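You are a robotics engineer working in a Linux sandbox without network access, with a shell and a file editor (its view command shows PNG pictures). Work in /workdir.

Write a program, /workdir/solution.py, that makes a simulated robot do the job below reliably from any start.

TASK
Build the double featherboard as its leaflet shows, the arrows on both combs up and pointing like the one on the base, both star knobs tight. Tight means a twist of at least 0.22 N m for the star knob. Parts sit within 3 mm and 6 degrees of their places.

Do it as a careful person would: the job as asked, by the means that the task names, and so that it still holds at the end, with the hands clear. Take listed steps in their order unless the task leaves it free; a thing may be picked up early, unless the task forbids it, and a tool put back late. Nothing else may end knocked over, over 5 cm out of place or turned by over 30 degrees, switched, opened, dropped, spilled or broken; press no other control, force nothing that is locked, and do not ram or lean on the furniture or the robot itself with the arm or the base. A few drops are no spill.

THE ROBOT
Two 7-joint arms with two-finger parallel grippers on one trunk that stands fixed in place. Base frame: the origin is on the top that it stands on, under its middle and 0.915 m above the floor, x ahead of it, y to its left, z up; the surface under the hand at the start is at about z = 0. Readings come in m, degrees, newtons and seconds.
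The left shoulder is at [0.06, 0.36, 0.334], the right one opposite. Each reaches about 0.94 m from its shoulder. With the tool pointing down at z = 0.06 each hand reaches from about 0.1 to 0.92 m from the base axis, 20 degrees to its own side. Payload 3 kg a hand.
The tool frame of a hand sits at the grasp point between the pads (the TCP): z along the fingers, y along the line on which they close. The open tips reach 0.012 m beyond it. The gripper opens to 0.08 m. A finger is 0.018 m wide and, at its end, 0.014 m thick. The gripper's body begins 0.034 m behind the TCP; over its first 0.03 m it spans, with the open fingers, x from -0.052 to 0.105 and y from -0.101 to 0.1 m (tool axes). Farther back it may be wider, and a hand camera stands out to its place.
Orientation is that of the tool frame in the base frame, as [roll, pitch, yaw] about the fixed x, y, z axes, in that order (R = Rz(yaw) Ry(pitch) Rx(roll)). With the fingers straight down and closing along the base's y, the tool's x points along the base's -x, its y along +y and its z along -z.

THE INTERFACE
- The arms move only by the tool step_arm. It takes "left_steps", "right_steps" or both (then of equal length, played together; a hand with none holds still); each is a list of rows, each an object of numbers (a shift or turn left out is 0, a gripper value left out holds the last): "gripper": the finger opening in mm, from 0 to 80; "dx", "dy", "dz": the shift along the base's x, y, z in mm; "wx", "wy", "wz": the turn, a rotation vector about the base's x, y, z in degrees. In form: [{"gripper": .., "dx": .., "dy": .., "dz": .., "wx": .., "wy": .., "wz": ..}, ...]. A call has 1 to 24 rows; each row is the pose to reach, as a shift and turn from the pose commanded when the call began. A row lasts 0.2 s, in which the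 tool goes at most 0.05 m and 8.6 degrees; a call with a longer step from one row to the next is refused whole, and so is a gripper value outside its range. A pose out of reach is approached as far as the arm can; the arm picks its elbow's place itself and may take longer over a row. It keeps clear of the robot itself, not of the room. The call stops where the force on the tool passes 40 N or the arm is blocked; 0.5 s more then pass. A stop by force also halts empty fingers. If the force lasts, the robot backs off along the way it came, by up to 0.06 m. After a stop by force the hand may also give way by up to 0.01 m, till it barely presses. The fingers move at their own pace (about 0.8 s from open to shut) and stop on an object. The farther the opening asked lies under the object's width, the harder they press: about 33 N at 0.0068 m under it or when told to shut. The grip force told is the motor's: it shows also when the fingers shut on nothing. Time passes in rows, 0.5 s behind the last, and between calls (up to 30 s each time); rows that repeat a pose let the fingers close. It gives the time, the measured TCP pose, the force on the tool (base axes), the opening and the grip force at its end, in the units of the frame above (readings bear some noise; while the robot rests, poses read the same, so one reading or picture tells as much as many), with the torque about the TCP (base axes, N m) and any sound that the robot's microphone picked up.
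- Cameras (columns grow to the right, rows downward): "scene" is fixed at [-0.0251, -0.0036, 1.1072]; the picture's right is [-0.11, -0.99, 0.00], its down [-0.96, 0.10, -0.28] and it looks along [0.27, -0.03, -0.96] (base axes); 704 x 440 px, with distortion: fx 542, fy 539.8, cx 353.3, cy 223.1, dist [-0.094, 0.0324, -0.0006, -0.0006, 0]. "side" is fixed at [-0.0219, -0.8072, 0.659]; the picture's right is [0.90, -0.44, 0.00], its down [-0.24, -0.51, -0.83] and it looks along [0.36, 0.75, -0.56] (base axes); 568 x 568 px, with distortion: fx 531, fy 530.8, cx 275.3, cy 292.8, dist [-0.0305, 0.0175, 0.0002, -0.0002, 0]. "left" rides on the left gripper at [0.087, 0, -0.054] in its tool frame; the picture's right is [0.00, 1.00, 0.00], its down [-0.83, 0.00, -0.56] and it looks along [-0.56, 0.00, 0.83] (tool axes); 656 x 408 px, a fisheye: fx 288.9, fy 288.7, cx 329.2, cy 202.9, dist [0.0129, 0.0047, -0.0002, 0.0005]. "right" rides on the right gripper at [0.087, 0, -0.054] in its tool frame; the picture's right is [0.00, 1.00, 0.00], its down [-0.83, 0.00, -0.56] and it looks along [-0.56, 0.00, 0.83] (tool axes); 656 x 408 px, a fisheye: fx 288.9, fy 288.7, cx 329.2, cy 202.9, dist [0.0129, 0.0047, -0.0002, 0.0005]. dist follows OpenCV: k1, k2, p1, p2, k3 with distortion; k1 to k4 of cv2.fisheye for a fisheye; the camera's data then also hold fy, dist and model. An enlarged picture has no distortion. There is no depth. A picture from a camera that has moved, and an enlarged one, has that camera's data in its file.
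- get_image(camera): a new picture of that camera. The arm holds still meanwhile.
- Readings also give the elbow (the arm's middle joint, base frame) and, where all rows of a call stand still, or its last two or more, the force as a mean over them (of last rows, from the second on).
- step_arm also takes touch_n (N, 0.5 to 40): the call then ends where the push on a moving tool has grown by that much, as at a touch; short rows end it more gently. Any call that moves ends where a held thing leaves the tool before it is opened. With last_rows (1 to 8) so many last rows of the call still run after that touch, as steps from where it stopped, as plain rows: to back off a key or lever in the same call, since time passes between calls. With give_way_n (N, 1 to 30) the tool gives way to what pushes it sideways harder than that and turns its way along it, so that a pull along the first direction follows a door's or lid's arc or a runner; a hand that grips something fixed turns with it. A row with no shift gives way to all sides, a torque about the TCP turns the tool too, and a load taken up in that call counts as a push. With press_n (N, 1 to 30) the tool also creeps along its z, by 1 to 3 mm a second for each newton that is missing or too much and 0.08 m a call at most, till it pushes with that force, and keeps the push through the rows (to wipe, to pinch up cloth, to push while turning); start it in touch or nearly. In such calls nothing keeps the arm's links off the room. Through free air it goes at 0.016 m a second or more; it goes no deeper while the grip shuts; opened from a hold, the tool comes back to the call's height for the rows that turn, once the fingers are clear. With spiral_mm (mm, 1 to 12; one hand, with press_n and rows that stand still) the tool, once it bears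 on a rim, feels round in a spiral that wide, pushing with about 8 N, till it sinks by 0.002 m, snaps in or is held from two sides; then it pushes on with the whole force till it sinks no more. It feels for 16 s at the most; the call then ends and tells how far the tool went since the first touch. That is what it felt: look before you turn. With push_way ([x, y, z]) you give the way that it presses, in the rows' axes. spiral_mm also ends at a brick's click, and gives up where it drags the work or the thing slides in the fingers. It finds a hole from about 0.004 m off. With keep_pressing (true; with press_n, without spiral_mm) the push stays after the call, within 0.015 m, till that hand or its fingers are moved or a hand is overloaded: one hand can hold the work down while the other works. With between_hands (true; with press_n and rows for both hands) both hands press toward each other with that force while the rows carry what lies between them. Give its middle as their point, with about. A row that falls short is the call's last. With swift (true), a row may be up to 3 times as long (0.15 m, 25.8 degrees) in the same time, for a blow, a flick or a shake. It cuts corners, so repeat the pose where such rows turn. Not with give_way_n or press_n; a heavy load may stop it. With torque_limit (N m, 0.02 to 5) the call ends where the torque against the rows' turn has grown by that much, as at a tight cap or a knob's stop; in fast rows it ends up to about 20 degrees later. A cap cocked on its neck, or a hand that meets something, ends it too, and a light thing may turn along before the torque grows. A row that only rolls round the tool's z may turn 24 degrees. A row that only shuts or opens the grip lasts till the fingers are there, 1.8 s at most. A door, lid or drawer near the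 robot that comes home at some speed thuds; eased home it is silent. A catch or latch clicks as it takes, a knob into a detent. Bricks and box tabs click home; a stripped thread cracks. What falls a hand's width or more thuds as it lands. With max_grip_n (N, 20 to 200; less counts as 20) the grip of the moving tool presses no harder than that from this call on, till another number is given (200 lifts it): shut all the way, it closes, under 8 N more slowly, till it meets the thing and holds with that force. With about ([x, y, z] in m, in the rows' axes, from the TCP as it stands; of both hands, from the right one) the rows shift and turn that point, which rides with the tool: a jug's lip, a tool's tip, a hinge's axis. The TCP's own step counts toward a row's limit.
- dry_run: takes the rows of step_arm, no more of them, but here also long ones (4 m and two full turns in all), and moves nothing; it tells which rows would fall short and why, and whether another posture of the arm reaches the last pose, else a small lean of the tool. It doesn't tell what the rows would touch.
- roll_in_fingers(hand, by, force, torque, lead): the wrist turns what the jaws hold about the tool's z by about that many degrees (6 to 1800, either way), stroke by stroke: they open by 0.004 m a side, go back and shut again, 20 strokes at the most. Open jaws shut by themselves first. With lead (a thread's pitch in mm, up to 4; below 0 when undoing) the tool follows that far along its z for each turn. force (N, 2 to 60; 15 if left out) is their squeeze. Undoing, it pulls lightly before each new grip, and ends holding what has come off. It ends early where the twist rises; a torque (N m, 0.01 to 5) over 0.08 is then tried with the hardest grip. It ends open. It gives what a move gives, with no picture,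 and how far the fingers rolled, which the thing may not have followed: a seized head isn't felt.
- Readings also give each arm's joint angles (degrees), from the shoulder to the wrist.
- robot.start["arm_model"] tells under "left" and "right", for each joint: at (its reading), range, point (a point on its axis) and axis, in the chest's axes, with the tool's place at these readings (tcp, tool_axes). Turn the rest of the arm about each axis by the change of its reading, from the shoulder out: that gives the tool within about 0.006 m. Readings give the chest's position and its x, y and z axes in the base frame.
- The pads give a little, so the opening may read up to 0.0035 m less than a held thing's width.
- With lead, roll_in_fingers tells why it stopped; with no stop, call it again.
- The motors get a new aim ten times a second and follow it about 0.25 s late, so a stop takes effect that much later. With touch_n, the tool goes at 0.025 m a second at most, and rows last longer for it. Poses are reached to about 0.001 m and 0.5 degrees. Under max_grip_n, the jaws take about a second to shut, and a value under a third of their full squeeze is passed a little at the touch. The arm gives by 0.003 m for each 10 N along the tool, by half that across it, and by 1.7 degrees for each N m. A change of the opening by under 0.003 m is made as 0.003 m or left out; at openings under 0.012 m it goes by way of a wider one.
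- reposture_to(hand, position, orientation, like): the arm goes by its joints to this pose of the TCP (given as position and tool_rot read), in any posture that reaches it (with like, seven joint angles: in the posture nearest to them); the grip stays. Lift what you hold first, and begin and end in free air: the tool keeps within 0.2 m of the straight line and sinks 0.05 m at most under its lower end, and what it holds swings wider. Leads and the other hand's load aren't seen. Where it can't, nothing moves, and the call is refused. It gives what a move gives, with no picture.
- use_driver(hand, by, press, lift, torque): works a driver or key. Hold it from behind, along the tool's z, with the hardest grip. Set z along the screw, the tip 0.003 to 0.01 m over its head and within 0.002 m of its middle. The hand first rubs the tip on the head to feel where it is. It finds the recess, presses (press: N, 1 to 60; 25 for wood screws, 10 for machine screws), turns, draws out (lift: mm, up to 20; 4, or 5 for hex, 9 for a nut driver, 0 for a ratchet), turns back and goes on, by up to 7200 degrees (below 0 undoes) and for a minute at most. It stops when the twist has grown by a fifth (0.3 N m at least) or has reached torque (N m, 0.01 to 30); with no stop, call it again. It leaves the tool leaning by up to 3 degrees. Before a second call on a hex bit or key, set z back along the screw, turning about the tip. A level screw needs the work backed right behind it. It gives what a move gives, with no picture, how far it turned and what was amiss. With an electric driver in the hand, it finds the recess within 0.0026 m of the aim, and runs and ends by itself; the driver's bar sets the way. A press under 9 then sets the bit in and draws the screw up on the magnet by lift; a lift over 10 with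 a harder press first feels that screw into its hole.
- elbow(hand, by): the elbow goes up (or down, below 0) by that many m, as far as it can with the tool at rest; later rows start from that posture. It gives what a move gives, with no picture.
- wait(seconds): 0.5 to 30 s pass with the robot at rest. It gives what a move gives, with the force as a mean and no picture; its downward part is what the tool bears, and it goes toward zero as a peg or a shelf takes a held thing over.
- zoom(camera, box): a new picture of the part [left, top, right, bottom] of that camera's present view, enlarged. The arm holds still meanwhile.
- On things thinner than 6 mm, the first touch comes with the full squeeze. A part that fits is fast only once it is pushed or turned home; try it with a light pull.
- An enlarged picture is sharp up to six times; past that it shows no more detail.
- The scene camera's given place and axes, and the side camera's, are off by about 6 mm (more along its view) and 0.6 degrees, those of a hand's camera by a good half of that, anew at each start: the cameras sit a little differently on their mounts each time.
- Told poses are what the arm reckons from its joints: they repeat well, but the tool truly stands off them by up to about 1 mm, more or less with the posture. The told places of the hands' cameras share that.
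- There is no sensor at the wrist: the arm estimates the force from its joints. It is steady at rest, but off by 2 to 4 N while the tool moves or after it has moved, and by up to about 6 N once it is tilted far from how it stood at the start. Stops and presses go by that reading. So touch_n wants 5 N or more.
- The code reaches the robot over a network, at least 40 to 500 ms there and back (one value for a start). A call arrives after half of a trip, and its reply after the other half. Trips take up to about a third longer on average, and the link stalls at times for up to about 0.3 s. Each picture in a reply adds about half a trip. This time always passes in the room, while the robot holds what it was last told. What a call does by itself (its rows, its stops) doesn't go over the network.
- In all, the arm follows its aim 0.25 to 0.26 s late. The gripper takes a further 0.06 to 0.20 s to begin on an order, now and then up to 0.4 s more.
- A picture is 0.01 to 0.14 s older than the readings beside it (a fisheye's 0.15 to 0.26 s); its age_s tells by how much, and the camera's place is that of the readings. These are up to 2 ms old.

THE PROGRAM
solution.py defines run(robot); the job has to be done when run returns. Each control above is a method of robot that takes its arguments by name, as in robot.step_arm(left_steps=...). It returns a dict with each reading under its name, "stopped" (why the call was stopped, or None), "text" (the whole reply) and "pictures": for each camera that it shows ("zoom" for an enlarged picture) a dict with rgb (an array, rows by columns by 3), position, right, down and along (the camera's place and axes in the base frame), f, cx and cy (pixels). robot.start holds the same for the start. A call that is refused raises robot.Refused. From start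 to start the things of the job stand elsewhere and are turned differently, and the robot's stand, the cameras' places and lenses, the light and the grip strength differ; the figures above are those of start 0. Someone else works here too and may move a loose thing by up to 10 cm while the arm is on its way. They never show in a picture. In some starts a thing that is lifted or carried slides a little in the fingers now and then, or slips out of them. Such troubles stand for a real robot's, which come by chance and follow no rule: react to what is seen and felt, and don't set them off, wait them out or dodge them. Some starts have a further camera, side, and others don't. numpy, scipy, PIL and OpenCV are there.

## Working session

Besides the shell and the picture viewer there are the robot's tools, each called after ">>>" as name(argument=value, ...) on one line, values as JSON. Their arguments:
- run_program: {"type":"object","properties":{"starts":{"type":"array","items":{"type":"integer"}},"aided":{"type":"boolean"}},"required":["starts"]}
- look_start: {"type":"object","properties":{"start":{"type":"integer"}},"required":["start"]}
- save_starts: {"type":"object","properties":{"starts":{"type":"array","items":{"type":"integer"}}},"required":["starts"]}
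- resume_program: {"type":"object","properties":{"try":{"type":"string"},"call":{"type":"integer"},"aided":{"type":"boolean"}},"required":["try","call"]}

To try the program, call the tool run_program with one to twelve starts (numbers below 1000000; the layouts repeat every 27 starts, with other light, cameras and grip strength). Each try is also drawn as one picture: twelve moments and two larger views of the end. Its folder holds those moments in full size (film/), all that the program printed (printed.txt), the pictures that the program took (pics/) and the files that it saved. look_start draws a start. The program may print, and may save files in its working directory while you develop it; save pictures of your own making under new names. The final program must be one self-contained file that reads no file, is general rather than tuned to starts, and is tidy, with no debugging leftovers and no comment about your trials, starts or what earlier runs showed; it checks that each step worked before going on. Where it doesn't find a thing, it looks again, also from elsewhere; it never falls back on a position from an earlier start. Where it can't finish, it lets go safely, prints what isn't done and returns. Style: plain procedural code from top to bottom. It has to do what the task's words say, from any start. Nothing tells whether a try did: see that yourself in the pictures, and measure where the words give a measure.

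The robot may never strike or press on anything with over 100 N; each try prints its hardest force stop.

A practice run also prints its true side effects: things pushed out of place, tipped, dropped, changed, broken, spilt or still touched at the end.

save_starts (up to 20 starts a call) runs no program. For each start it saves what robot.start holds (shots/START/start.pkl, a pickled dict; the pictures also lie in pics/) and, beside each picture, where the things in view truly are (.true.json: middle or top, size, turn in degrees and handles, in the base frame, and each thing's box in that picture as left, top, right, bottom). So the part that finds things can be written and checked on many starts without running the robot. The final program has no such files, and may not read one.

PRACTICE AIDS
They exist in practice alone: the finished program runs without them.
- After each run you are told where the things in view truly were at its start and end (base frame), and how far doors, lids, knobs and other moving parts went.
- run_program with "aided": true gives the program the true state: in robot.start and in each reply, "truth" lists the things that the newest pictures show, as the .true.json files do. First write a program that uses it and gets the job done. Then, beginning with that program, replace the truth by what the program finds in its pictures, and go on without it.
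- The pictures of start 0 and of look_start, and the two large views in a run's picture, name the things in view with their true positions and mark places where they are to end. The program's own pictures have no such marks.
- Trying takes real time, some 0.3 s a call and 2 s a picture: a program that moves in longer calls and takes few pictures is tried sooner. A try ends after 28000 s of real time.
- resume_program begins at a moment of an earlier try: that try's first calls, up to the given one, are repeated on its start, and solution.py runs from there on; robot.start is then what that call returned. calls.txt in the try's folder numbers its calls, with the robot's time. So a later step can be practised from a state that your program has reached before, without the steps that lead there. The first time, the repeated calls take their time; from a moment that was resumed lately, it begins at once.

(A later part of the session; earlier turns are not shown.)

```bash
cd /workdir && cat src/e_room.py src/f_look.py src/g_find.py
```

```text
# ---------------------------------------------------------------- the bench

BOARD_SIZE = np.array([0.31, 0.76, 0.012])
BOARD_TOP = 0.012
WALL_ASIDE = 0.59
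RISERS = [(x, -0.235) for x in (-0.09, 0)] + [(x, 0.234 + y) for x in (-0.075, 0.055) for y in (-0.045, 0.045)]


def ground_blocks():
    """The bench top, the kit board and the risers on it."""
    blocks = [block([0, 0, -0.5], [4, 4, 1]), block([0, 0, BOARD_TOP / 2], BOARD_SIZE)]
    blocks += [block([x, y, BOARD_TOP + 0.004], [0.043, 0.012, 0.008]) for x, y in RISERS]
    return [(now.board @ T, half) for T, half in blocks]


def room_blocks():
    """The space round the kit board that the arms keep out of: walls, leaflets, other gear, the camera's post."""
    lean = turn([0, 1, 0], 36)
    around = [block([0, WALL_ASIDE + 0.5, 1], [4, 1, 3]), block([0.87, 0, 1], [1, 4, 3]),
              block(np.array([0.172, 0.05, 0]) + lean @ [0.05, 0, 0.165], [0.1, 0.94, 0.34], lean),
              block([0.22, -0.53, 0.04], [0.2, 0.17, 0.09]), block([-0.04, -0.75, 0.04], [0.15, 0.4, 0.08]),
              block([0.1, -1.09, 0.09], [0.5, 1.0, 0.18])]
    camera_post = [block([-0.04, 0, 0.6], [0.14, 0.09, 1.2]), block([0, 0, 0.03], [0.15, 0.11, 0.06])]
    return [(now.board @ T, half) for T, half in around] + camera_post


def riders(kind, T):
    """The parts that are fitted on a thing that stands at T."""
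    return [Record(kind=part.kind, T=T @ part.T) for part in now.fitted.values() if kind == "base"]


def known(but=None):
    """All parts whose places are known, except those in the hands."""
    things = [thing for thing in now.things if thing is not but]
    return things + [part for thing in things for part in riders(thing.kind, thing.T)]


def blocks_of(things):
    return [(thing.T @ T, half) for thing in things for T, half in SHAPES[thing.kind].blocks]


def obstacles(but=None):
    return ground_blocks() + room_blocks() + blocks_of(known(but))

# ---------------------------------------------------------------- taking pictures

def hand_hiders(hand):
    """Blocks for the fingers and the gripper's body, which hide things from the cameras."""
    half, T = 500 * opening(hand), tool(hand)
    pieces = [mm_block(-30, 24, -104, 104, -100, -34)]
    for side in (-1, 1):
        for y0, y1, z0, z1 in ((-1, 15.5, -8, 13), (5, 23, -17, -6), (12, 29, -36, -15)):
            pieces.append(mm_block(-11, 11, *sorted((side * (half + y0), side * (half + y1))), z0, z1))
    return [(T @ place, size) for place, size in pieces]


def label(picture, camera):
    return dict(picture, camera=camera, hiders=[piece for hand in HANDS for piece in hand_hiders(hand)])


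def photo(camera):
    return label(now.robot.get_image(camera=camera)["pictures"][camera], camera)


def eye(camera):
    """The camera's pose at this moment."""
    first = now.first[camera]
    return tool(camera) @ now.seat[camera] @ now.mount[camera] if camera in HANDS else camera_pose(first)


def close_up(camera, centre, reach):
    """An enlarged picture of what lies within reach of centre."""
    lens, target = now.first[camera], apply(inverse(eye(camera)), centre)
    across = unit(np.cross([0, 1, 0], target))
    ring = circle(reach, 12)
    uv = through_lens(lens, target + ring[:, :1] * across + ring[:, 1:] * unit(np.cross(target, across)))
    height, width = lens["rgb"].shape[:2]
    low, high = np.maximum(uv.min(0) - 4, 0), np.minimum(uv.max(0) + 4, [width, height])
    if (high - low).min() < 12 or (high - low).max() > 400:
        return photo(camera)
    return label(now.robot.zoom(camera=camera, box=[int(v) for v in (*low, *high)])["pictures"]["zoom"], camera)


def view_of(camera, centre, reach):
    """A view of what lies within reach of centre, about as fine as the camera's enlarged picture."""
    distance = np.linalg.norm(centre - eye(camera)[:3, 3])
    return make_view(close_up(camera, centre, reach), centre, reach, max(reach / 280, distance / 800))


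def calibrate(hand, picture):
    """Finds how a hand's camera sits on its mount from where it sees the open fingers. Tells whether it found them."""
    T, C = tool(hand), camera_pose(picture)
    view = make_view(dict(picture, hiders=[]), T[:3, 3], 0.08, 0.0003)
    axes = view.T[:3, :3]
    matches = [slide_match(view, "pads", shifted(T, depth * axes[:, 2]), 0.012, normal=axes[:, 2])
               for depth in np.linspace(-0.018, 0.018, 25)]
    seen = refine([view], "pads", max(matches, key=lambda match: match[0])[1], [5, 5, 5, 0.3, 0.3, 0.3], axes, (4, 3, 2, 2))
    if support(view, "pads", seen) < 0.6:
        return False
    now.mount[hand] = now.mount[hand] @ inverse(C) @ T @ inverse(seen) @ C
    return True

# ---------------------------------------------------------------- finding things

LARGE, SMALL = ("comb", "base"), ("washer", "knob", "spacer")
COUNT = {"base": 1, "comb": 2, "spacer": 2, "washer": 2, "knob": 2}
FAIR = {"base": 0.25, "comb": 0.4, "spacer": 0.33, "washer": 0.4, "knob": 0.27}


def add_thing(kind, T, merit):
    now.things.append(Record(kind=kind, T=T, merit=merit))
    return now.things[-1]


def forget(thing):
    now.things = [kept for kept in now.things if kept is not thing]


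def doubts(kind, T):
    """How often a part that was taken to lie there could not be picked up."""
    return sum(np.linalg.norm(middle_of(kind, T) - spot) < 0.012 for spot in now.misses)


def lying(kind):
    """The things of a kind that lie on the bench, the surest first."""
    things = [thing for thing in now.things if thing.kind == kind]
    return sorted(things, key=lambda thing: doubts(kind, thing.T) - thing.merit - 0.3 * thing.T[2, 2])


def missing(kind):
    return COUNT[kind] - sum(thing.kind == kind for thing in [*now.things, *now.fitted.values(), *now.held.values()] if thing)


def find_board(pictures):
    """The kit board's pose: the rectangle of its size that covers most blue and least wood."""
    grain = 0.004
    xs, ys = np.arange(-0.1, 0.8, grain), np.arange(-0.8, 0.8, grain)
    grid = np.stack(np.broadcast_arrays(xs[:, None], ys[None], BOARD_TOP), -1)
    votes = np.zeros(grid.shape[:2], np.float32)
    for picture in pictures:
        uv = pixels(picture, grid)
        colour = sample(cv2.GaussianBlur(picture["rgb"].astype(np.float32), (0, 0), 1), uv) + 4
        shown = in_picture(picture, uv) & (colour.sum(-1) > 70)
        if shown.sum() > 500:
            blueness = np.log(colour[..., 2] / colour[..., 0])
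            wood, bluest = np.percentile(blueness[shown], [35, 97])
            blueness = (blueness - wood) / max(bluest - wood, 0.4)
            votes += shown * (1.0 * (blueness > 0.65) - 0.3 * (blueness < 0.2))
    options = []
    for yaw in range(-20, 21, 2):
        stencil = np.zeros((221, 221), np.float32)
        corners = (rectangle(-1, 1, -1, 1) * BOARD_SIZE[:2] / 2 / grain) @ turn(UP, yaw)[:2, :2].T + 110
        cv2.fillConvexPoly(stencil, corners[:, ::-1].round().astype(np.int32), 1)
        _, best, _, (column, row) = cv2.minMaxLoc(cv2.filter2D(votes, -1, stencil, borderType=cv2.BORDER_CONSTANT))
        options.append((best, pose([xs[row], ys[column], 0], turn(UP, yaw))))
    best, T = max(options, key=lambda option: option[0])
    return T if best > 0.25 * BOARD_SIZE[:2].prod() / grain ** 2 else None


def lying_ways(kind):
    """The ways in which a part may lie, as axes: first the common ones, then those propped on an edge."""
    common, propped = {
        "base": ([(0, 4, 0)], []),
        "comb": ([(0, 4, 0), (180, 4, 0)], [(tilt, 4, 0) for tilt in (-90, -20, 20, 160, 200)]),
        "spacer": ([(0, 360, 0), (90, 15, 0)], [(30, 30, 0), (60, 30, 0)]),
        "washer": ([(0, 360, 0)], [(25, 45, 0)]),
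        "knob": ([(tilt, 360, spin) for tilt in (0, 180) for spin in (0, 15, 30, 45)] + [(52, 15, 30), (90, 15, 30)],
                 [(tilt, 30, spin) for tilt in (25, 70, 115, 155) for spin in (0, 30)])}[kind]
    return [[turn(UP, yaw) @ turn([0, 1, 0], tilt) @ turn(UP, spin) for tilt, step, spin in ways for yaw in range(0, 360, step)]
            for ways in (common, propped)]


WAYS = {kind: lying_ways(kind) for kind in LARGE + SMALL}


def lay(kind, axes, spot):
    """The pose of a part that lies with these axes and has its lowest point at the height of the spot under its middle."""
    form = SHAPES[kind]
    middle = axes @ form.middle
    return pose(spot - [middle[0], middle[1], (form.edges[:, :3] @ axes[2]).min()], axes)


def levels(spot, reach, things):
    """The heights of what lies under a spot or within reach of it, the one right under it first."""
    points = spot[:2] + np.vstack([[0, 0], circle(reach, 8)])
    tops = np.zeros(len(points))
    for T, half in ground_blocks() + blocks_of(thing for thing in things if thing.kind in LARGE):
        top = T[2, 3] + np.abs(T[2, :3]) @ half
        over = distance_to_blocks(np.c_[points, np.full(len(points), T[2, 3])], [(T, half)]) < 0.001
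        tops[over] = np.maximum(tops[over], top)
    return list(dict.fromkeys(tops.round(3)))


def silhouette(view, kind, T, grow):
    """The pixels that a part covers, with a margin of that many metres."""
    points, mask = SHAPES[kind].edges[:, :3], np.zeros(view.valid.shape, np.uint8)
    stud = points[:, 2] > PLATE + 0.001
    pieces = [~stud, np.hypot(points[:, 0], points[:, 1] - STUD_Y) < 0.005, np.hypot(points[:, 0], points[:, 1] + STUD_Y) < 0.005]
    for piece in pieces if kind == "base" else [slice(None)]:
        outline = cv2.convexHull(np.clip(view_pixels(view, apply(T, points[piece])), -9999, 9999).round().astype(np.int32))
        cv2.fillConvexPoly(mask, outline, 1)
        cv2.polylines(mask, [outline], True, int(grow > 0), max(1, int(2 * abs(grow) / view.grain)))
    return mask > 0


def blank_out(view, things):
    """Takes these things, the room and the robot out of what is searched in a view."""
    across = np.linspace(0, 2 * view.half, 80)
    points = on_plane(view, np.stack(np.meshgrid(across, across), -1).reshape(-1, 2), BOARD_TOP * UP)
    columns = [block(SHOULDER[hand] * [1, 1, 0.5], [0.13, 0.13, 0.36]) for hand in HANDS]
    hidden = behind_blocks(points, view.T[:3, 3], room_blocks() + columns + view.picture["hiders"], 0.002)
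    view.free &= ~cv2.resize(hidden.reshape(80, 80).astype(np.uint8), view.valid.shape).astype(bool)
    for thing in things:
        view.free &= ~silhouette(view, thing.kind, thing.T, 0.003)
    view.soft = view.soft * view.free[..., None]


def shows_arrow(view, T, others):
    """Whether the base's white arrow stands out from its plate just where it should, as far as it is in sight."""
    rim, inward = apply(T, BASE_ARROW[:, :3]), 0.0014 * np.cross(UP, BASE_ARROW[:, 3:6]) @ T[:3, :3].T
    shown = in_view(view, view_pixels(view, rim)) & uncovered(view, rim, "base", T, others + riders("base", T))
    inside, outside = sample(view.image, view_pixels(view, np.array([rim + inward, rim - inward])))[:, shown, 0]
    return shown.sum() > 8 and np.mean(inside > 1.3 * outside) > 0.55


def has_its_colour(view, kind, T):
    """Against the board's blue a washer is yellow, a knob dark, and a spacer neither, with lights and shades."""
    inside = silhouette(view, kind, T, -0.002) & view.valid
    if kind in LARGE or not inside.any():
        return inside.any()
    red, green, blue = np.log((view.image[inside] + 4) / now.board_colour[view.picture["camera"]]).T
    yellow, (dark, middling, light) = np.median(red - blue) > 0.9, np.percentile(green, [3, 50, 97])
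    return {"washer": yellow, "knob": not yellow and middling < 0.15,
            "spacer": not yellow and light > 0.15 and light - dark > 0.22}[kind]


def is_at_rest(kind, T, others):
    """Whether a part at that pose touches what is under it, without reaching into it."""
    under = ground_blocks() + blocks_of(thing for thing in others if thing.kind in LARGE)
    return kind in LARGE or abs(distance_to_blocks(apply(T, SHAPES[kind].edges[::3, :3]), under).min()) < 0.0045


def busy_spots(view):
    """Pixels round which edges run in all directions, as on a small thing; the busiest first."""
    width, strength = 0.01 / view.grain, np.linalg.norm(view.soft, axis=-1)
    busy = (cv2.GaussianBlur(strength ** 2, (0, 0), width)
            - np.linalg.norm(cv2.GaussianBlur(view.soft * strength[..., None], (0, 0), width), axis=-1))
    rows, columns = np.nonzero((busy == ndimage.maximum_filter(busy, int(3 * width))) & (busy > 0.02) & view.free)
    return np.c_[columns, rows][np.argsort(-busy[rows, columns])]


def best_fit(view, kind, guesses, within, slack, others, count, by_colour):
    """Slides each guess over the view and fits the best few. Returns the best support and its pose."""
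    matches = sorted((slide_match(view, kind, T, within, others) for T in guesses), key=lambda match: -match[0])
    matches = [T for _, T in matches[:5 * count] if is_at_rest(kind, T, others)] or guesses
    fits = [refine([view], kind, T, slack, searches=(8, 5, 4, 3, 2, 2), others=others) for T in matches[:count]]
    likely = [is_at_rest(kind, T, others) and (not by_colour or has_its_colour(view, kind, T)) for T in fits]
    return max(((support(view, kind, T, others) * is_likely, T) for T, is_likely in zip(fits, likely)), key=lambda fit: fit[0])


def identify(view, kind, uv, within, others, ways, by_colour=True):
    """The best support and pose for a small part that lies in one of these ways near that pixel."""
    heights = levels(on_plane(view, uv, 0.02 * UP), 0.018, others)
    guesses = [lay(kind, axes, np.r_[on_plane(view, uv, (z + 0.01) * UP)[:2], z]) for z in heights for axes in ways]
    return best_fit(view, kind, guesses, within, [8, 8, 1.5, 6, 6, 12], others, 4, by_colour)


def find_small(view, centre, reach, thorough):
    """Notes the small parts in a view that are not yet known."""
    blank_out(view, known())
    for uv in busy_spots(view):
        if np.abs(on_plane(view, uv, 0.02 * UP) - centre)[:2].max() > reach or not view.free[uv[1], uv[0]]:
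            continue
        near = view.image[max(uv[1] - 40, 0):uv[1] + 40, max(uv[0] - 40, 0):uv[0] + 40, 1]
        has_dark = np.percentile(near, 8) < now.board_colour[view.picture["camera"]][1]
        fits = [(*identify(view, kind, uv, 0.025, known(), sum(WAYS[kind][:1 + thorough], [])), kind)
                for kind in SMALL if kind != "knob" or has_dark]
        merit, T, kind = max(fits, key=lambda fit: fit[0] - FAIR[fit[2]])
        is_new = all(np.linalg.norm(middle_of(kind, T) - middle_of(thing.kind, thing.T)) > 0.012 for thing in known())
        if merit > FAIR[kind] and is_new and doubts(kind, T) < 2:
            blank_out(view, [add_thing(kind, T, merit)])


def fit_large(view, kind, T, others, within=0.015):
    """The best support and pose for a comb or the base that lies about as at T."""
    heights, slack = (0, -0.008, 0.008), [8, 8, 8, 10, 10, 5]
    if kind == "base":
        T, heights, slack = pose(np.r_[T[:2, 3], BOARD_TOP], upright(T[:3, :3])), (0,), [8, 8, 0.7, 0.2, 0.2, 5]
    middle = middle_of(kind, T)
    spins = [pose(middle) @ pose(axes=turn(UP, yaw)) @ pose(-middle) @ T for yaw in (0, -3, 3)]
    return best_fit(view, kind, [shifted(spun, dz * UP) for spun in spins for dz in heights], within, slack, others, 2, False)


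def confirm_large(camera, kind, T):
    """Notes a comb or the base if an enlarged picture shows it about at T. Tells whether it does."""
    merit, T = fit_large(view_of(camera, middle_of(kind, T), 0.125), kind, T, known())
    if merit > FAIR[kind]:
        add_thing(kind, T, merit)
    return merit > FAIR[kind]


def find_large(overview, centre, reach, thorough):
    """Notes the combs and the base, as far as they are missing."""
    for kind in LARGE:
        top_comb = [part for part in now.fitted.values() if kind == "base" and part.kind == "comb"][-1:]
        for _ in range(missing(kind) + 1):
            if missing(kind) <= 0:
                break
            blank_out(overview, known())
            spot = np.r_[centre[:2], BOARD_TOP + 0.004 * (kind == "comb")]
            guesses = [lay(kind, axes, spot) for axes in sum(WAYS[kind][:1 + thorough], [])]
            match, T = max((slide_match(overview, kind, T, reach, landmarks=top_comb) for T in guesses), key=lambda fit: fit[0])
            if match < 0.22:
                break
            if not confirm_large(overview.picture["camera"], kind, T):
                blank_out(overview, [Record(kind=kind, T=T)])


def scan(hand, centre, reach, thorough=False):
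    """Looks afresh at what lies within reach of centre, from where the hand's camera is."""
    overview = make_view(photo(hand), centre, reach + 0.1, reach / 110, level=True)
    if hand not in now.board_colour:
        now.board = refine([overview], "board", now.board, [20, 20, 0.1, 0.05, 0.05, 2], searches=(12, 8, 6, 4, 3, 2))
        now.board_colour[hand] = np.median(overview.image[silhouette(overview, "board", now.board, -0.01) & overview.valid], 0) + 4
    earlier = [thing for thing in now.things if np.abs(middle_of(thing.kind, thing.T) - centre)[:2].max() < reach - 0.02]
    for thing in earlier:
        forget(thing)
    for thing in earlier:
        if thing.kind in LARGE:
            confirm_large(hand, thing.kind, thing.T)
    find_large(overview, centre, reach, thorough)
    for dx, dy in rectangle(-0.5, 0.5, -0.5, 0.5) * reach:
        tile = centre + [dx, dy, 0]
        picture = close_up(hand, tile, reach / 2 + 0.035)
        find_small(make_view(picture, tile, reach / 2 + 0.04, 0.0005, level=True), tile, reach / 2 + 0.005, thorough)
    for kind in SMALL:
        while missing(kind) < 0:
            forget(lying(kind)[-1])
    dbg('scan', hand, centre, [(t.kind, (1000 * middle_of(t.kind, t.T)).round().astype(int).tolist(), round(angle(t.T[:3, 2], UP)), round(float(t.merit), 2)) for t in now.things])  #DBG


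def overlook(hands, target, distance, yaw=0, slant=0):
    """Brings the camera of one of these hands to that distance above the target. Returns the hand."""
    sight = turn([0, 1, 0], -19) @ UP
    options, blocks = [], obstacles()
    for extra in (0, 35, -35, 70, -70, 110, -110, 180):
        for hand, lean in itertools.product(hands, (0, 14, -14)):
            axes = tool_axes(yaw + extra, slant + lean - 19)
            T = pose(target - axes @ (now.seat[hand][:3, 3] + distance * sight), axes)
            found = tool_clearance([T], hand_balls(WIDEST), blocks)[0] > 0.03 and best_posture(hand, [T], blocks, joints(hand))
            if found:
                options.append((found[0] + 6 * abs(lean) + abs(extra), hand, found[1]))
        if options and min(option[0] for option in options) < 150 + abs(extra):
            break
    if not options:
        raise Trouble(f"no camera can be brought above {target.round(2)}")
    _, hand, posture = min(options, key=lambda option: option[0])
    park(other(hand), np.linspace(joints(hand), posture, 12))
    follow_way(hand, posture)
    set_grip(hand, WIDEST)
    return hand
```

```bash
cd /workdir && cat src/h_plan.py src/i_hand.py
```

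```text
# ---------------------------------------------------------------- planning
# A grip says how a hand holds a part: its kind, its pose T in the tool frame, and the width between the fingers.

TOP_COMB = PLATE + COMB + SPACER

# The places on the base, in the leaflet's order. The upper comb leans its weight a little back onto the spacers.
PLACES = [Record(name=name, kind=name.split()[-1], spot=np.array(spot)) for name, spot in (
    ("lower comb", (0, 0, PLATE)),
    ("first spacer", (0, STUD_Y, PLATE + COMB)), ("second spacer", (0, -STUD_Y, PLATE + COMB)),
    ("upper comb", (-0.0012, 0, TOP_COMB)),
    ("first washer", (0, STUD_Y, TOP_COMB + COMB)), ("second washer", (0, -STUD_Y, TOP_COMB + COMB)),
    ("first knob", (0, -STUD_Y, TOP_COMB + COMB + WASHER)), ("second knob", (0, STUD_Y, TOP_COMB + COMB + WASHER)))]

THREAD_START = STUD_TOP - 0.005
HOVER = 0.08
LEANS = (0, 10, -10, 22, -22, 35, -35, -48)
RESTS = {"comb": (0, 180), "spacer": (0, 90), "washer": (0,), "knob": (0, 90, 180)}


def across(first, step):
    return [turn(UP, a)[:, 0] for a in range(first, 180, step)]


# Where the fingers may close on a part: point, direction, width, how far the TCP may stand back from the point, a cost.
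PINCHES = {
    "comb": [((0.0145, y, 0.007), (1, 0, 0), 0.056, (0.009, 0.0115), 1000 * abs(y)) for y in (0, -0.03, 0.03)]
    + [((x, 0, 0.007), UP, COMB, (0.002, 0.007), 60) for x in (0, 0.028)],
    "spacer": [((0, 0, 0.01), way, 0.022, (0.007, 0.0095), 0) for way in across(0, 15)]
    + [((0, 0, 0.01), UP, SPACER, (0.005, 0.008), 60)],
    "washer": [((0, 0, 0.001), way, 0.024, (0.007, 0.0135), 0) for way in across(0, 15)],
    "knob": [((0, 0, 0.018), way, 0.0355, (0.003, 0.0085), 0) for way in across(30, 60)]
    + [((0, 0, 0.018), way, 0.039, (0.003, 0.0085), 40) for way in across(0, 60)]
    + [((0, 0, 0.002), way, 0.0192, (0.003, 0.006), 40) for way in across(0, 30)]}


def base_pose():
    if not lying("base"):
        raise Trouble("the base is not where it was")
    return lying("base")[0].T


def backed(T, distance):
    return T @ pose([0, 0, -distance])


def right_way_up(kind, T, up=UP):
    """A ring has no top and no front: of its equal poses, the one with z most nearly up and y across that."""
    if kind not in ("spacer", "washer"):
        return T
    z = T[:3, 2] * (1 if T[:3, 2] @ up >= 0 else -1)
    y = unit(np.cross(z, [1, 0, 0]) if angle(z, up) < 8 else np.cross(up, z))
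    axes = np.c_[np.cross(y, z), y, z]
    return pose(middle_of(kind, T) - axes @ SHAPES[kind].middle, axes)


def grips_on(kind, T, blocks):
    """The grips that an open hand can take on a part at T, the best first; each has its cost and its opening."""
    grips, points = [], apply(T, SHAPES[kind].edges[::2, :3])
    blocks = [one for one in blocks if distance_to_blocks(T[None, :3, 3], [one])[0] < 0.25]
    for point, way, width, backs, cost in PINCHES[kind]:
        way, shut = T[:3, :3] @ way, hand_balls(width + 0.004)
        for y, lean in itertools.product((way, -way) if abs(way[2]) < 0.35 else (), LEANS):
            z = unit(y * y[2] - UP)
            axes = np.c_[np.cross(y, z), y, z] @ turn([0, 1, 0], -lean)
            ways = list(itertools.product(range(len(backs)), (0, -0.004, 0.004)))
            poses = [pose(apply(T, point) + axes @ [aside, 0, -backs[k]], axes) for k, aside in ways]
            options = []
            for spare in (0.018, 0.008):
                balls = hand_balls(min(width + spare, WIDEST))
                options += [(cost + 2 * abs(lean) + 60 * k + 8000 * abs(aside) + 5000 * (0.018 - spare) + 20000 * max(0, 0.005 - room),
                             at, width + spare, backs[k], balls)
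                            for (k, aside), at, room in zip(ways, poses, tool_clearance(poses, balls, blocks)) if room > 0.0012]
            for price, at, wide, back, balls in sorted(options, key=lambda option: option[0])[:4]:
                if (ball_gaps(points, apply(at, shut[:, :3]), shut[:, 3]).min() > 0
                        and (tool_clearance([backed(at, d) for d in (0.02, 0.05, HOVER)], balls, blocks) > (0.002, 0.004, 0.012)).all()):
                    grips.append(Record(kind=kind, T=inverse(at) @ T, width=width, opening=wide, cost=price, feels=back > FINGERTIP))
                    break
    return sorted(grips, key=lambda grip: grip.cost)


FREE_GRIPS = {kind: grips_on(kind, pose(UP), []) for kind in ("comb", "knob")}


def tool_for(grip, place, yaw):
    """The tool's pose that has a part at its place, or a knob at the start of its thread. A comb leaves no choice of yaw."""
    T = base_pose() @ pose(np.r_[place.spot[:2], THREAD_START] if grip.kind == "knob" else place.spot)
    if grip.kind != "comb":
        T = pose(T[:3, 3], turn(UP, yaw + 90 - heading(grip.T[1, :3])))
    return T @ inverse(grip.T)


def viewpoint_for(grip, place, seat):
    """The tool's pose from which the camera sees both the part in the hand and the studs."""
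    height = STUD_TOP + 0.022 - (THREAD_START if grip.kind == "knob" else place.spot[2])
    return shifted(seat, base_pose()[:3, :3] @ [0.09 * (grip.kind == "comb"), 0, height])


def plan_fitting(hand, grip, place, near):
    """How a hand with that grip best brings the part to its place, or None."""
    lean = angle(grip.T[:3, 2], -UP)
    if lean > (9 if grip.kind == "knob" else 36):
        return None
    blocks, balls, plans = obstacles(), hand_balls(min(grip.width + 0.012, WIDEST)), []
    for yaw in (0,) if grip.kind == "comb" else (0, 30, -30, 60, -60, 90, -90, 135, -135, 180):
        if plans and abs(yaw) > abs(plans[0].yaw) + 30:
            break
        seat = tool_for(grip, place, yaw)
        viewpoint = viewpoint_for(grip, place, seat)
        drops = np.array([0] if grip.kind == "knob" else [0, 0.002, 0.004, 0.006])
        room = tool_clearance([shifted(seat, drop * UP) for drop in drops], balls, blocks)
        if grip.kind == "knob":
            room = room.clip(max=tool_clearance([tool_for(grip, place, a) for a in range(0, 360, 20)], balls, blocks).min())
        prices = np.where(room > 0.0008, 12000 * drops + 15000 * np.maximum(0, 0.004 - room), np.inf)
        if np.isfinite(prices.min()) and tool_clearance([viewpoint], balls, blocks)[0] > 0.015:
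            found = best_posture(hand, [viewpoint, seat], blocks, near)
            if found:
                plans.append(Record(cost=found[0] + prices.min() + 0.7 * abs(yaw) + lean, posture=found[1],
                                    yaw=yaw, drop=drops[prices.argmin()]))
    return min(plans, key=lambda plan: plan.cost, default=None)


def plan_meeting(giver, grip, theirs, near):
    """The postures in which two hands best meet, pointing at each other, with a part between them. Or None."""
    taker, blocks, plans = other(giver), obstacles(), []
    for y, spin in itertools.product((0, -0.14, 0.14), range(5, 360, 90)):
        middle = np.array([now.board[0, 3] + 0.06, y, 0.23])
        at = pose(middle, turn([1, 0, 0], -90 * MIRROR[giver]) @ turn(UP, spin))
        at_theirs = at @ grip.T @ inverse(theirs.T)
        if min(tool_clearance([T], cover_with(held), blocks)[0] for T, held in ((at, grip), (at_theirs, theirs))) < 0.025:
            continue
        giving = best_posture(giver, [at, backed(at, HOVER)], blocks, near)
        taking = giving and best_posture(taker, [backed(at_theirs, HOVER), at_theirs], blocks, joints(taker))
        if taking:
            over_base = max(0, 0.15 - abs(y - base_pose()[1, 3]))
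            plans.append(Record(cost=giving[0] + taking[0] + 500 * over_base, giving=giving[1], taking=taking[1], grip=theirs))
    return min(plans, key=lambda plan: plan.cost, default=None)


def plan_handover(giver, grip, place, near):
    """How a part that is held from below best goes over to the other hand, so that this one can fit it. Or None."""
    if angle(grip.T[:3, 2], UP) > 36 or grip.kind not in FREE_GRIPS:
        return None
    mine, options = hand_balls(min(grip.width + 0.018, WIDEST)), []
    for theirs in FREE_GRIPS[grip.kind]:
        if options and theirs.cost > options[0][1].cost + 25:
            break
        balls = hand_balls(min(theirs.opening, WIDEST))
        centres = np.array([apply(backed(grip.T @ inverse(theirs.T), d), balls[:, :3]) for d in (0, 0.02)])
        if (ball_gaps(centres, mine[:, :3], mine[:, 3]) - balls[:, 3]).min() > 0.004:
            fitting = plan_fitting(other(giver), theirs, place, joints(other(giver)))
            if fitting:
                options.append((fitting.cost + theirs.cost, theirs))
    for cost, theirs in sorted(options, key=lambda option: option[0]):
        meeting = plan_meeting(giver, grip, theirs, near)
        if meeting:
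            meeting.cost += cost
            return meeting
    return None


def free_spots(kind, start):
    """Spots on the kit board with room for a part: well away from other things, and not far from start."""
    grid = np.array(list(itertools.product(np.linspace(-0.1, 0.1, 9), np.linspace(-0.32, 0.32, 25), [BOARD_TOP])))
    spots = apply(now.board, grid)
    room = distance_to_blocks(spots + 0.004 * UP, obstacles()[2:]) - (0.04 if kind == "comb" else 0.02)
    from_base = np.linalg.norm((spots - base_pose()[:3, 3])[:, :2], axis=1)
    cost = (np.linalg.norm((spots - start)[:, :2], axis=1) + 8 * np.maximum(0, 0.05 - room)
            + 3 * np.maximum(0, 0.2 - from_base) + 2 * np.abs(grid[:, 0] + 0.01))
    chosen = []
    for k in np.argsort(cost):
        if room[k] > 0.005 and from_base[k] > 0.14 and all(np.linalg.norm(spots[k] - spot) > 0.055 for spot in chosen):
            chosen.append(spots[k])
    return chosen[:8]


def plan_setting_down(hand, grip, rest, near, slack=15):
    """How a hand best puts a part on the kit board, tilted by about that angle of rest. Or None."""
    blocks, balls = obstacles(), hand_balls(min(grip.width + 0.012, WIDEST))
    tilts = {lean: angle((tool_axes(0, lean) @ grip.T[:3, :3])[:, 2], UP) for lean in (0, *range(-48, 36, 4), 35)}
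    misses = {lean: abs((min(tilt, 180 - tilt) if grip.kind in ("spacer", "washer") else tilt) - rest) for lean, tilt in tilts.items()}
    leans = sorted((lean for lean in misses if misses[lean] <= slack), key=lambda lean: misses[lean] + 0.2 * abs(lean))
    spots = free_spots(grip.kind, tool_at(hand, near)[:3, 3]) if leans else []
    for lean, spot in itertools.product(leans[:1] + leans[2::2], spots):
        plans = []
        for yaw in range(-135, 181, 45):
            T = lay(grip.kind, tool_axes(yaw, lean) @ grip.T[:3, :3], spot)
            poses = [shifted(T @ inverse(grip.T), drop * UP) for drop in (0, 0.003, 0.006)]
            poses = [at for at, room in zip(poses, tool_clearance(poses, balls, blocks)) if room > 0.0008]
            if poses and distance_to_blocks(apply(T, SHAPES[grip.kind].edges[::4, :3]), blocks[2:]).min() > 0.008:
                found = best_posture(hand, [shifted(poses[0], HOVER * UP), poses[0]], blocks, near)
                if found:
                    # A part on its side is easiest to stand up when its top points at the arm.
                    askew = (rest == 90) * angle(T[:3, 2], (SHOULDER[hand] - spot) * [1, 1, 0])
                    plans.append(Record(cost=found[0] + 6 * misses[lean] + 3 * askew, posture=found[1], at=poses[0], T=T))
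        if plans:
            return min(plans, key=lambda plan: plan.cost)
    return None


def plan_picking(thing, place):
    """The best hand, grip and posture for a part: to fit it at once, by way of the other hand, or to put it down better."""
    T, blocks = right_way_up(thing.kind, thing.T), obstacles(but=thing)
    grips = grips_on(thing.kind, T, blocks)
    sequels = [(plan_fitting, place), (plan_handover, place)] if thing.kind == place.kind else []
    starts = {}
    for plan_sequel, aim in sequels + [(plan_setting_down, rest) for rest in RESTS[thing.kind]]:
        plans = []
        for number, grip in enumerate(grips):
            if plans and grip.cost > plans[0].grip.cost + 35:
                break
            at = T @ inverse(grip.T)
            for hand in HANDS:
                if (number, hand) not in starts:
                    starts[number, hand] = best_posture(hand, [backed(at, HOVER), at, shifted(at, HOVER * UP)], blocks, joints(hand))
                start = starts[number, hand]
                if start and all(grip.cost + start[0] < plan.first_cost + 50 for plan in plans):
                    sequel = plan_sequel(hand, grip, aim, start[1])
                    if sequel:
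                        plans.append(Record(first_cost=grip.cost + start[0], cost=grip.cost + start[0] + sequel.cost,
                                            hand=hand, grip=grip, posture=start[1], at=at, sequel=plan_sequel))
        if plans:
            return min(plans, key=lambda plan: plan.cost)
    raise Trouble(f"no hand can take the {thing.kind} at {T[:3, 3].round(3)}")


# ---------------------------------------------------------------- handling parts

def look_closely(hand, thing):
    """Measures a part anew from the hand that hovers over it. Tells whether it is there."""
    kind, others = thing.kind, known(but=thing)
    middle = middle_of(kind, thing.T)
    view = view_of(hand, middle, SHAPES[kind].radius + 0.03)
    if kind == "comb":
        merit, T = fit_large(view, kind, thing.T, others)
    else:
        merit, T = identify(view, kind, view_pixels(view, middle), 0.018, others, WAYS[kind][0] + [thing.T[:3, :3]], False)
    middle, flip = middle_of(kind, T), np.diag([1, 1, 1] if T[2, 2] > 0 else [1, -1, -1])
    if abs(T[2, 2]) > 0.99:
        flat = [lay(kind, upright(T[:3, :3] @ flip) @ flip, np.r_[middle[:2], z]) for z in levels(middle, SHAPES[kind].radius * 0.8, others)]
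        flat = min(flat, key=lambda level: abs(middle_of(kind, level)[2] - middle[2]))
        if abs(middle_of(kind, flat)[2] - middle[2]) < 0.004:
            T = refine([view], kind, flat, [8, 8, 0.1, 0.1, 0.1, 10], searches=(8, 5, 3, 2, 2), others=others)
    dbg('hover', hand, kind, f'{merit:.2f}', 'then', f'{support(view, kind, T, others):.2f}', 'colour', has_its_colour(view, kind, T), 'at', middle_of(kind, T), 'moved', 1000 * (middle_of(kind, T) - middle_of(kind, thing.T)), 'tilt', round(angle(T[:3, 2], UP))); draw(view, [(kind, T, others)], 'hover')  #DBG
    thing.T = T
    return merit > FAIR[kind]


def look_at_held(hand):
    """Measures how the part sits in the fingers now, for it may have slid."""
    grip, at = now.held[hand], tool(hand)
    kind, expected = grip.kind, at @ grip.T
    view = view_of(hand, middle_of(kind, expected), SHAPES[kind].radius + 0.015)

    def fitted(guess):
        T = refine([view], kind, guess, [2, 0.5, 2, 1, 6, 2], at[:3, :3], searches=(12, 8, 5, 3, 2, 2))
        return support(view, kind, T), T

    merit, T = fitted(expected)
    first = merit  #DBG
    if merit < 0.55:
        sight = view.T[:3, 2]
        guesses = [shifted(at @ pose(axes=turn([0, 1, 0], a)) @ grip.T, depth * sight)
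                   for a in (0, 8, -8, 18, -18, 30, -30, 45, -45) for depth in (0, -0.004, 0.004, -0.008, 0.008)]
        matches = sorted((slide_match(view, kind, guess, 0.012, normal=sight) for guess in guesses), key=lambda match: -match[0])
        merit, T = max([(merit + 0.08, T)] + [fitted(guess) for _, guess in matches[:5]], key=lambda fit: fit[0])
    dbg('held', hand, kind, f'{first:.2f} {merit:.2f}', 'shift', 1000 * (middle_of(kind, T) - middle_of(kind, expected)) @ at[:3, :3], 'turn', Rotation.from_matrix(T[:3, :3] @ expected[:3, :3].T).as_rotvec(degrees=True) @ at[:3, :3]); draw(view, [(kind, T, ())], 'held')  #DBG
    if merit > 0.3:
        grip.T = right_way_up(kind, inverse(at) @ T, -UP)


def is_near(hand, T, posture):
    """Whether a short straight move brings the hand to that pose and about to that posture."""
    return is_close(tool(hand), T) and joint_distance(joints(hand), posture) < 40


def feel_toward(hand, T):
    """Moves gently to T. Tells whether the hand got there without meeting anything."""
    for _ in range(2):
        if not slide(hand, T, stride=0.003, rest=1, touch_n=8):
            return True
    return np.linalg.norm(tool(hand)[:3, 3] - T[:3, 3]) < 0.003


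def lower(hand, by, touch, stride=0.0015):
    """Lowers the hand by that much, or till it touches. Tells whether it touched."""
    return by > 0 and bool(slide(hand, shifted(tool(hand), -by * UP), stride=stride, rest=1, touch_n=touch))


def rise(hand, height):
    if tool(hand)[2, 3] < height:
        glide(hand, shifted(tool(hand), (height - tool(hand)[2, 3]) * UP), stride=0.015)


def grasp(hand, grip, at):
    """From the pose that hovers over it, goes to a part and shuts the fingers on it."""
    set_grip(hand, grip.opening)
    glide(hand, backed(at, HOVER))
    glide(hand, backed(at, 0.025))
    arrived = feel_toward(hand, at)
    if arrived:
        lower(hand, 0.012 * grip.feels, touch=6, stride=0.001)
        set_grip(hand, 0)
    dbg('grasp', hand, grip.kind, arrived, 'opening', opening(hand), 'off', 1000 * (inverse(tool(hand)) @ at)[:3, 3])  #DBG
    if not arrived or not -0.0045 < opening(hand) - grip.width < 0.0045:
        set_grip(hand, grip.opening)
        glide(hand, backed(at, HOVER))
        raise Trouble(f"the {hand} hand got no proper hold of a {grip.kind}")
    now.held[hand] = Record(kind=grip.kind, width=opening(hand), T=shifted(grip.T, (inverse(tool(hand)) @ at)[:3, 3] * [1, 0, 1]))


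def release(hand, spare=0.012):
    grip, now.held[hand] = now.held[hand], None
    set_grip(hand, grip.width + spare)


def pick_up(thing, place):
    """Takes a part from the bench and lifts it. Returns the hand."""
    now.spot = middle_of(thing.kind, thing.T)
    try:
        plan = plan_picking(thing, place)
        for _ in range(3):
            dbg('plan', plan.hand, thing.kind, plan.sequel.__name__, 'lean', round(angle(plan.at[:3, 2], -UP)), 'yaw', round(heading(plan.at[:3, 1]) - 90), 'cost', round(plan.grip.cost), round(plan.cost))  #DBG
            travel(plan.hand, plan.posture)
            if not look_closely(plan.hand, thing):
                raise Trouble(f"the {thing.kind} is not where it was")
            plan = plan_picking(thing, place)
            if is_near(plan.hand, backed(plan.at, HOVER), plan.posture):
                break
        else:
            travel(plan.hand, plan.posture)
        grasp(plan.hand, plan.grip, plan.at)
    except Trouble:
        now.misses.append(now.spot)
        raise
    finally:
        forget(thing)
    rise(plan.hand, plan.at[2, 3] + HOVER)
    return plan.hand


def hand_over(giver, place, plan):
    """Passes the part to the other hand. Returns that hand."""
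    taker, grip = other(giver), now.held[giver]
    travel(giver, plan.giving)
    set_grip(taker, plan.grip.opening)
    follow_way(taker, plan.taking)
    look_at_held(giver)
    at = tool(giver) @ grip.T @ inverse(plan.grip.T)
    if not is_near(taker, backed(at, HOVER), plan.taking):
        follow_way(taker, (best_posture(taker, [backed(at, HOVER), at], obstacles(), joints(taker)) or (0, plan.taking))[1])
    grasp(taker, plan.grip, at)
    release(giver, 0.018)
    glide(giver, backed(tool(giver), HOVER))
    return taker


def put_down(hand):
    """Puts the part in a hand on a free spot of the kit board, upright if that can be done."""
    grip = now.held[hand]
    look_at_held(hand)
    ways = [(rest, 18) for rest in RESTS[grip.kind]] + [(0, 180)]
    plan = next(filter(None, (plan_setting_down(hand, grip, rest, joints(hand), slack) for rest, slack in ways)), None)
    if plan is None:
        raise Trouble(f"there is no spot for the {grip.kind} in the {hand} hand")
    dbg('put down', hand, grip.kind, 'tilt', round(angle(plan.T[:3, 2], UP)), 'at', middle_of(grip.kind, plan.T), 'lean', round(angle(plan.at[:3, 2], -UP)))  #DBG
    travel(hand, plan.posture)
    glide(hand, shifted(plan.at, 0.02 * UP))
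    lower(hand, 0.024, touch=6)
    T = tool(hand) @ grip.T
    release(hand)
    add_thing(grip.kind, T, 1.0)
    glide(hand, backed(tool(hand), 0.03))
    rise(hand, plan.at[2, 3] + HOVER)
```

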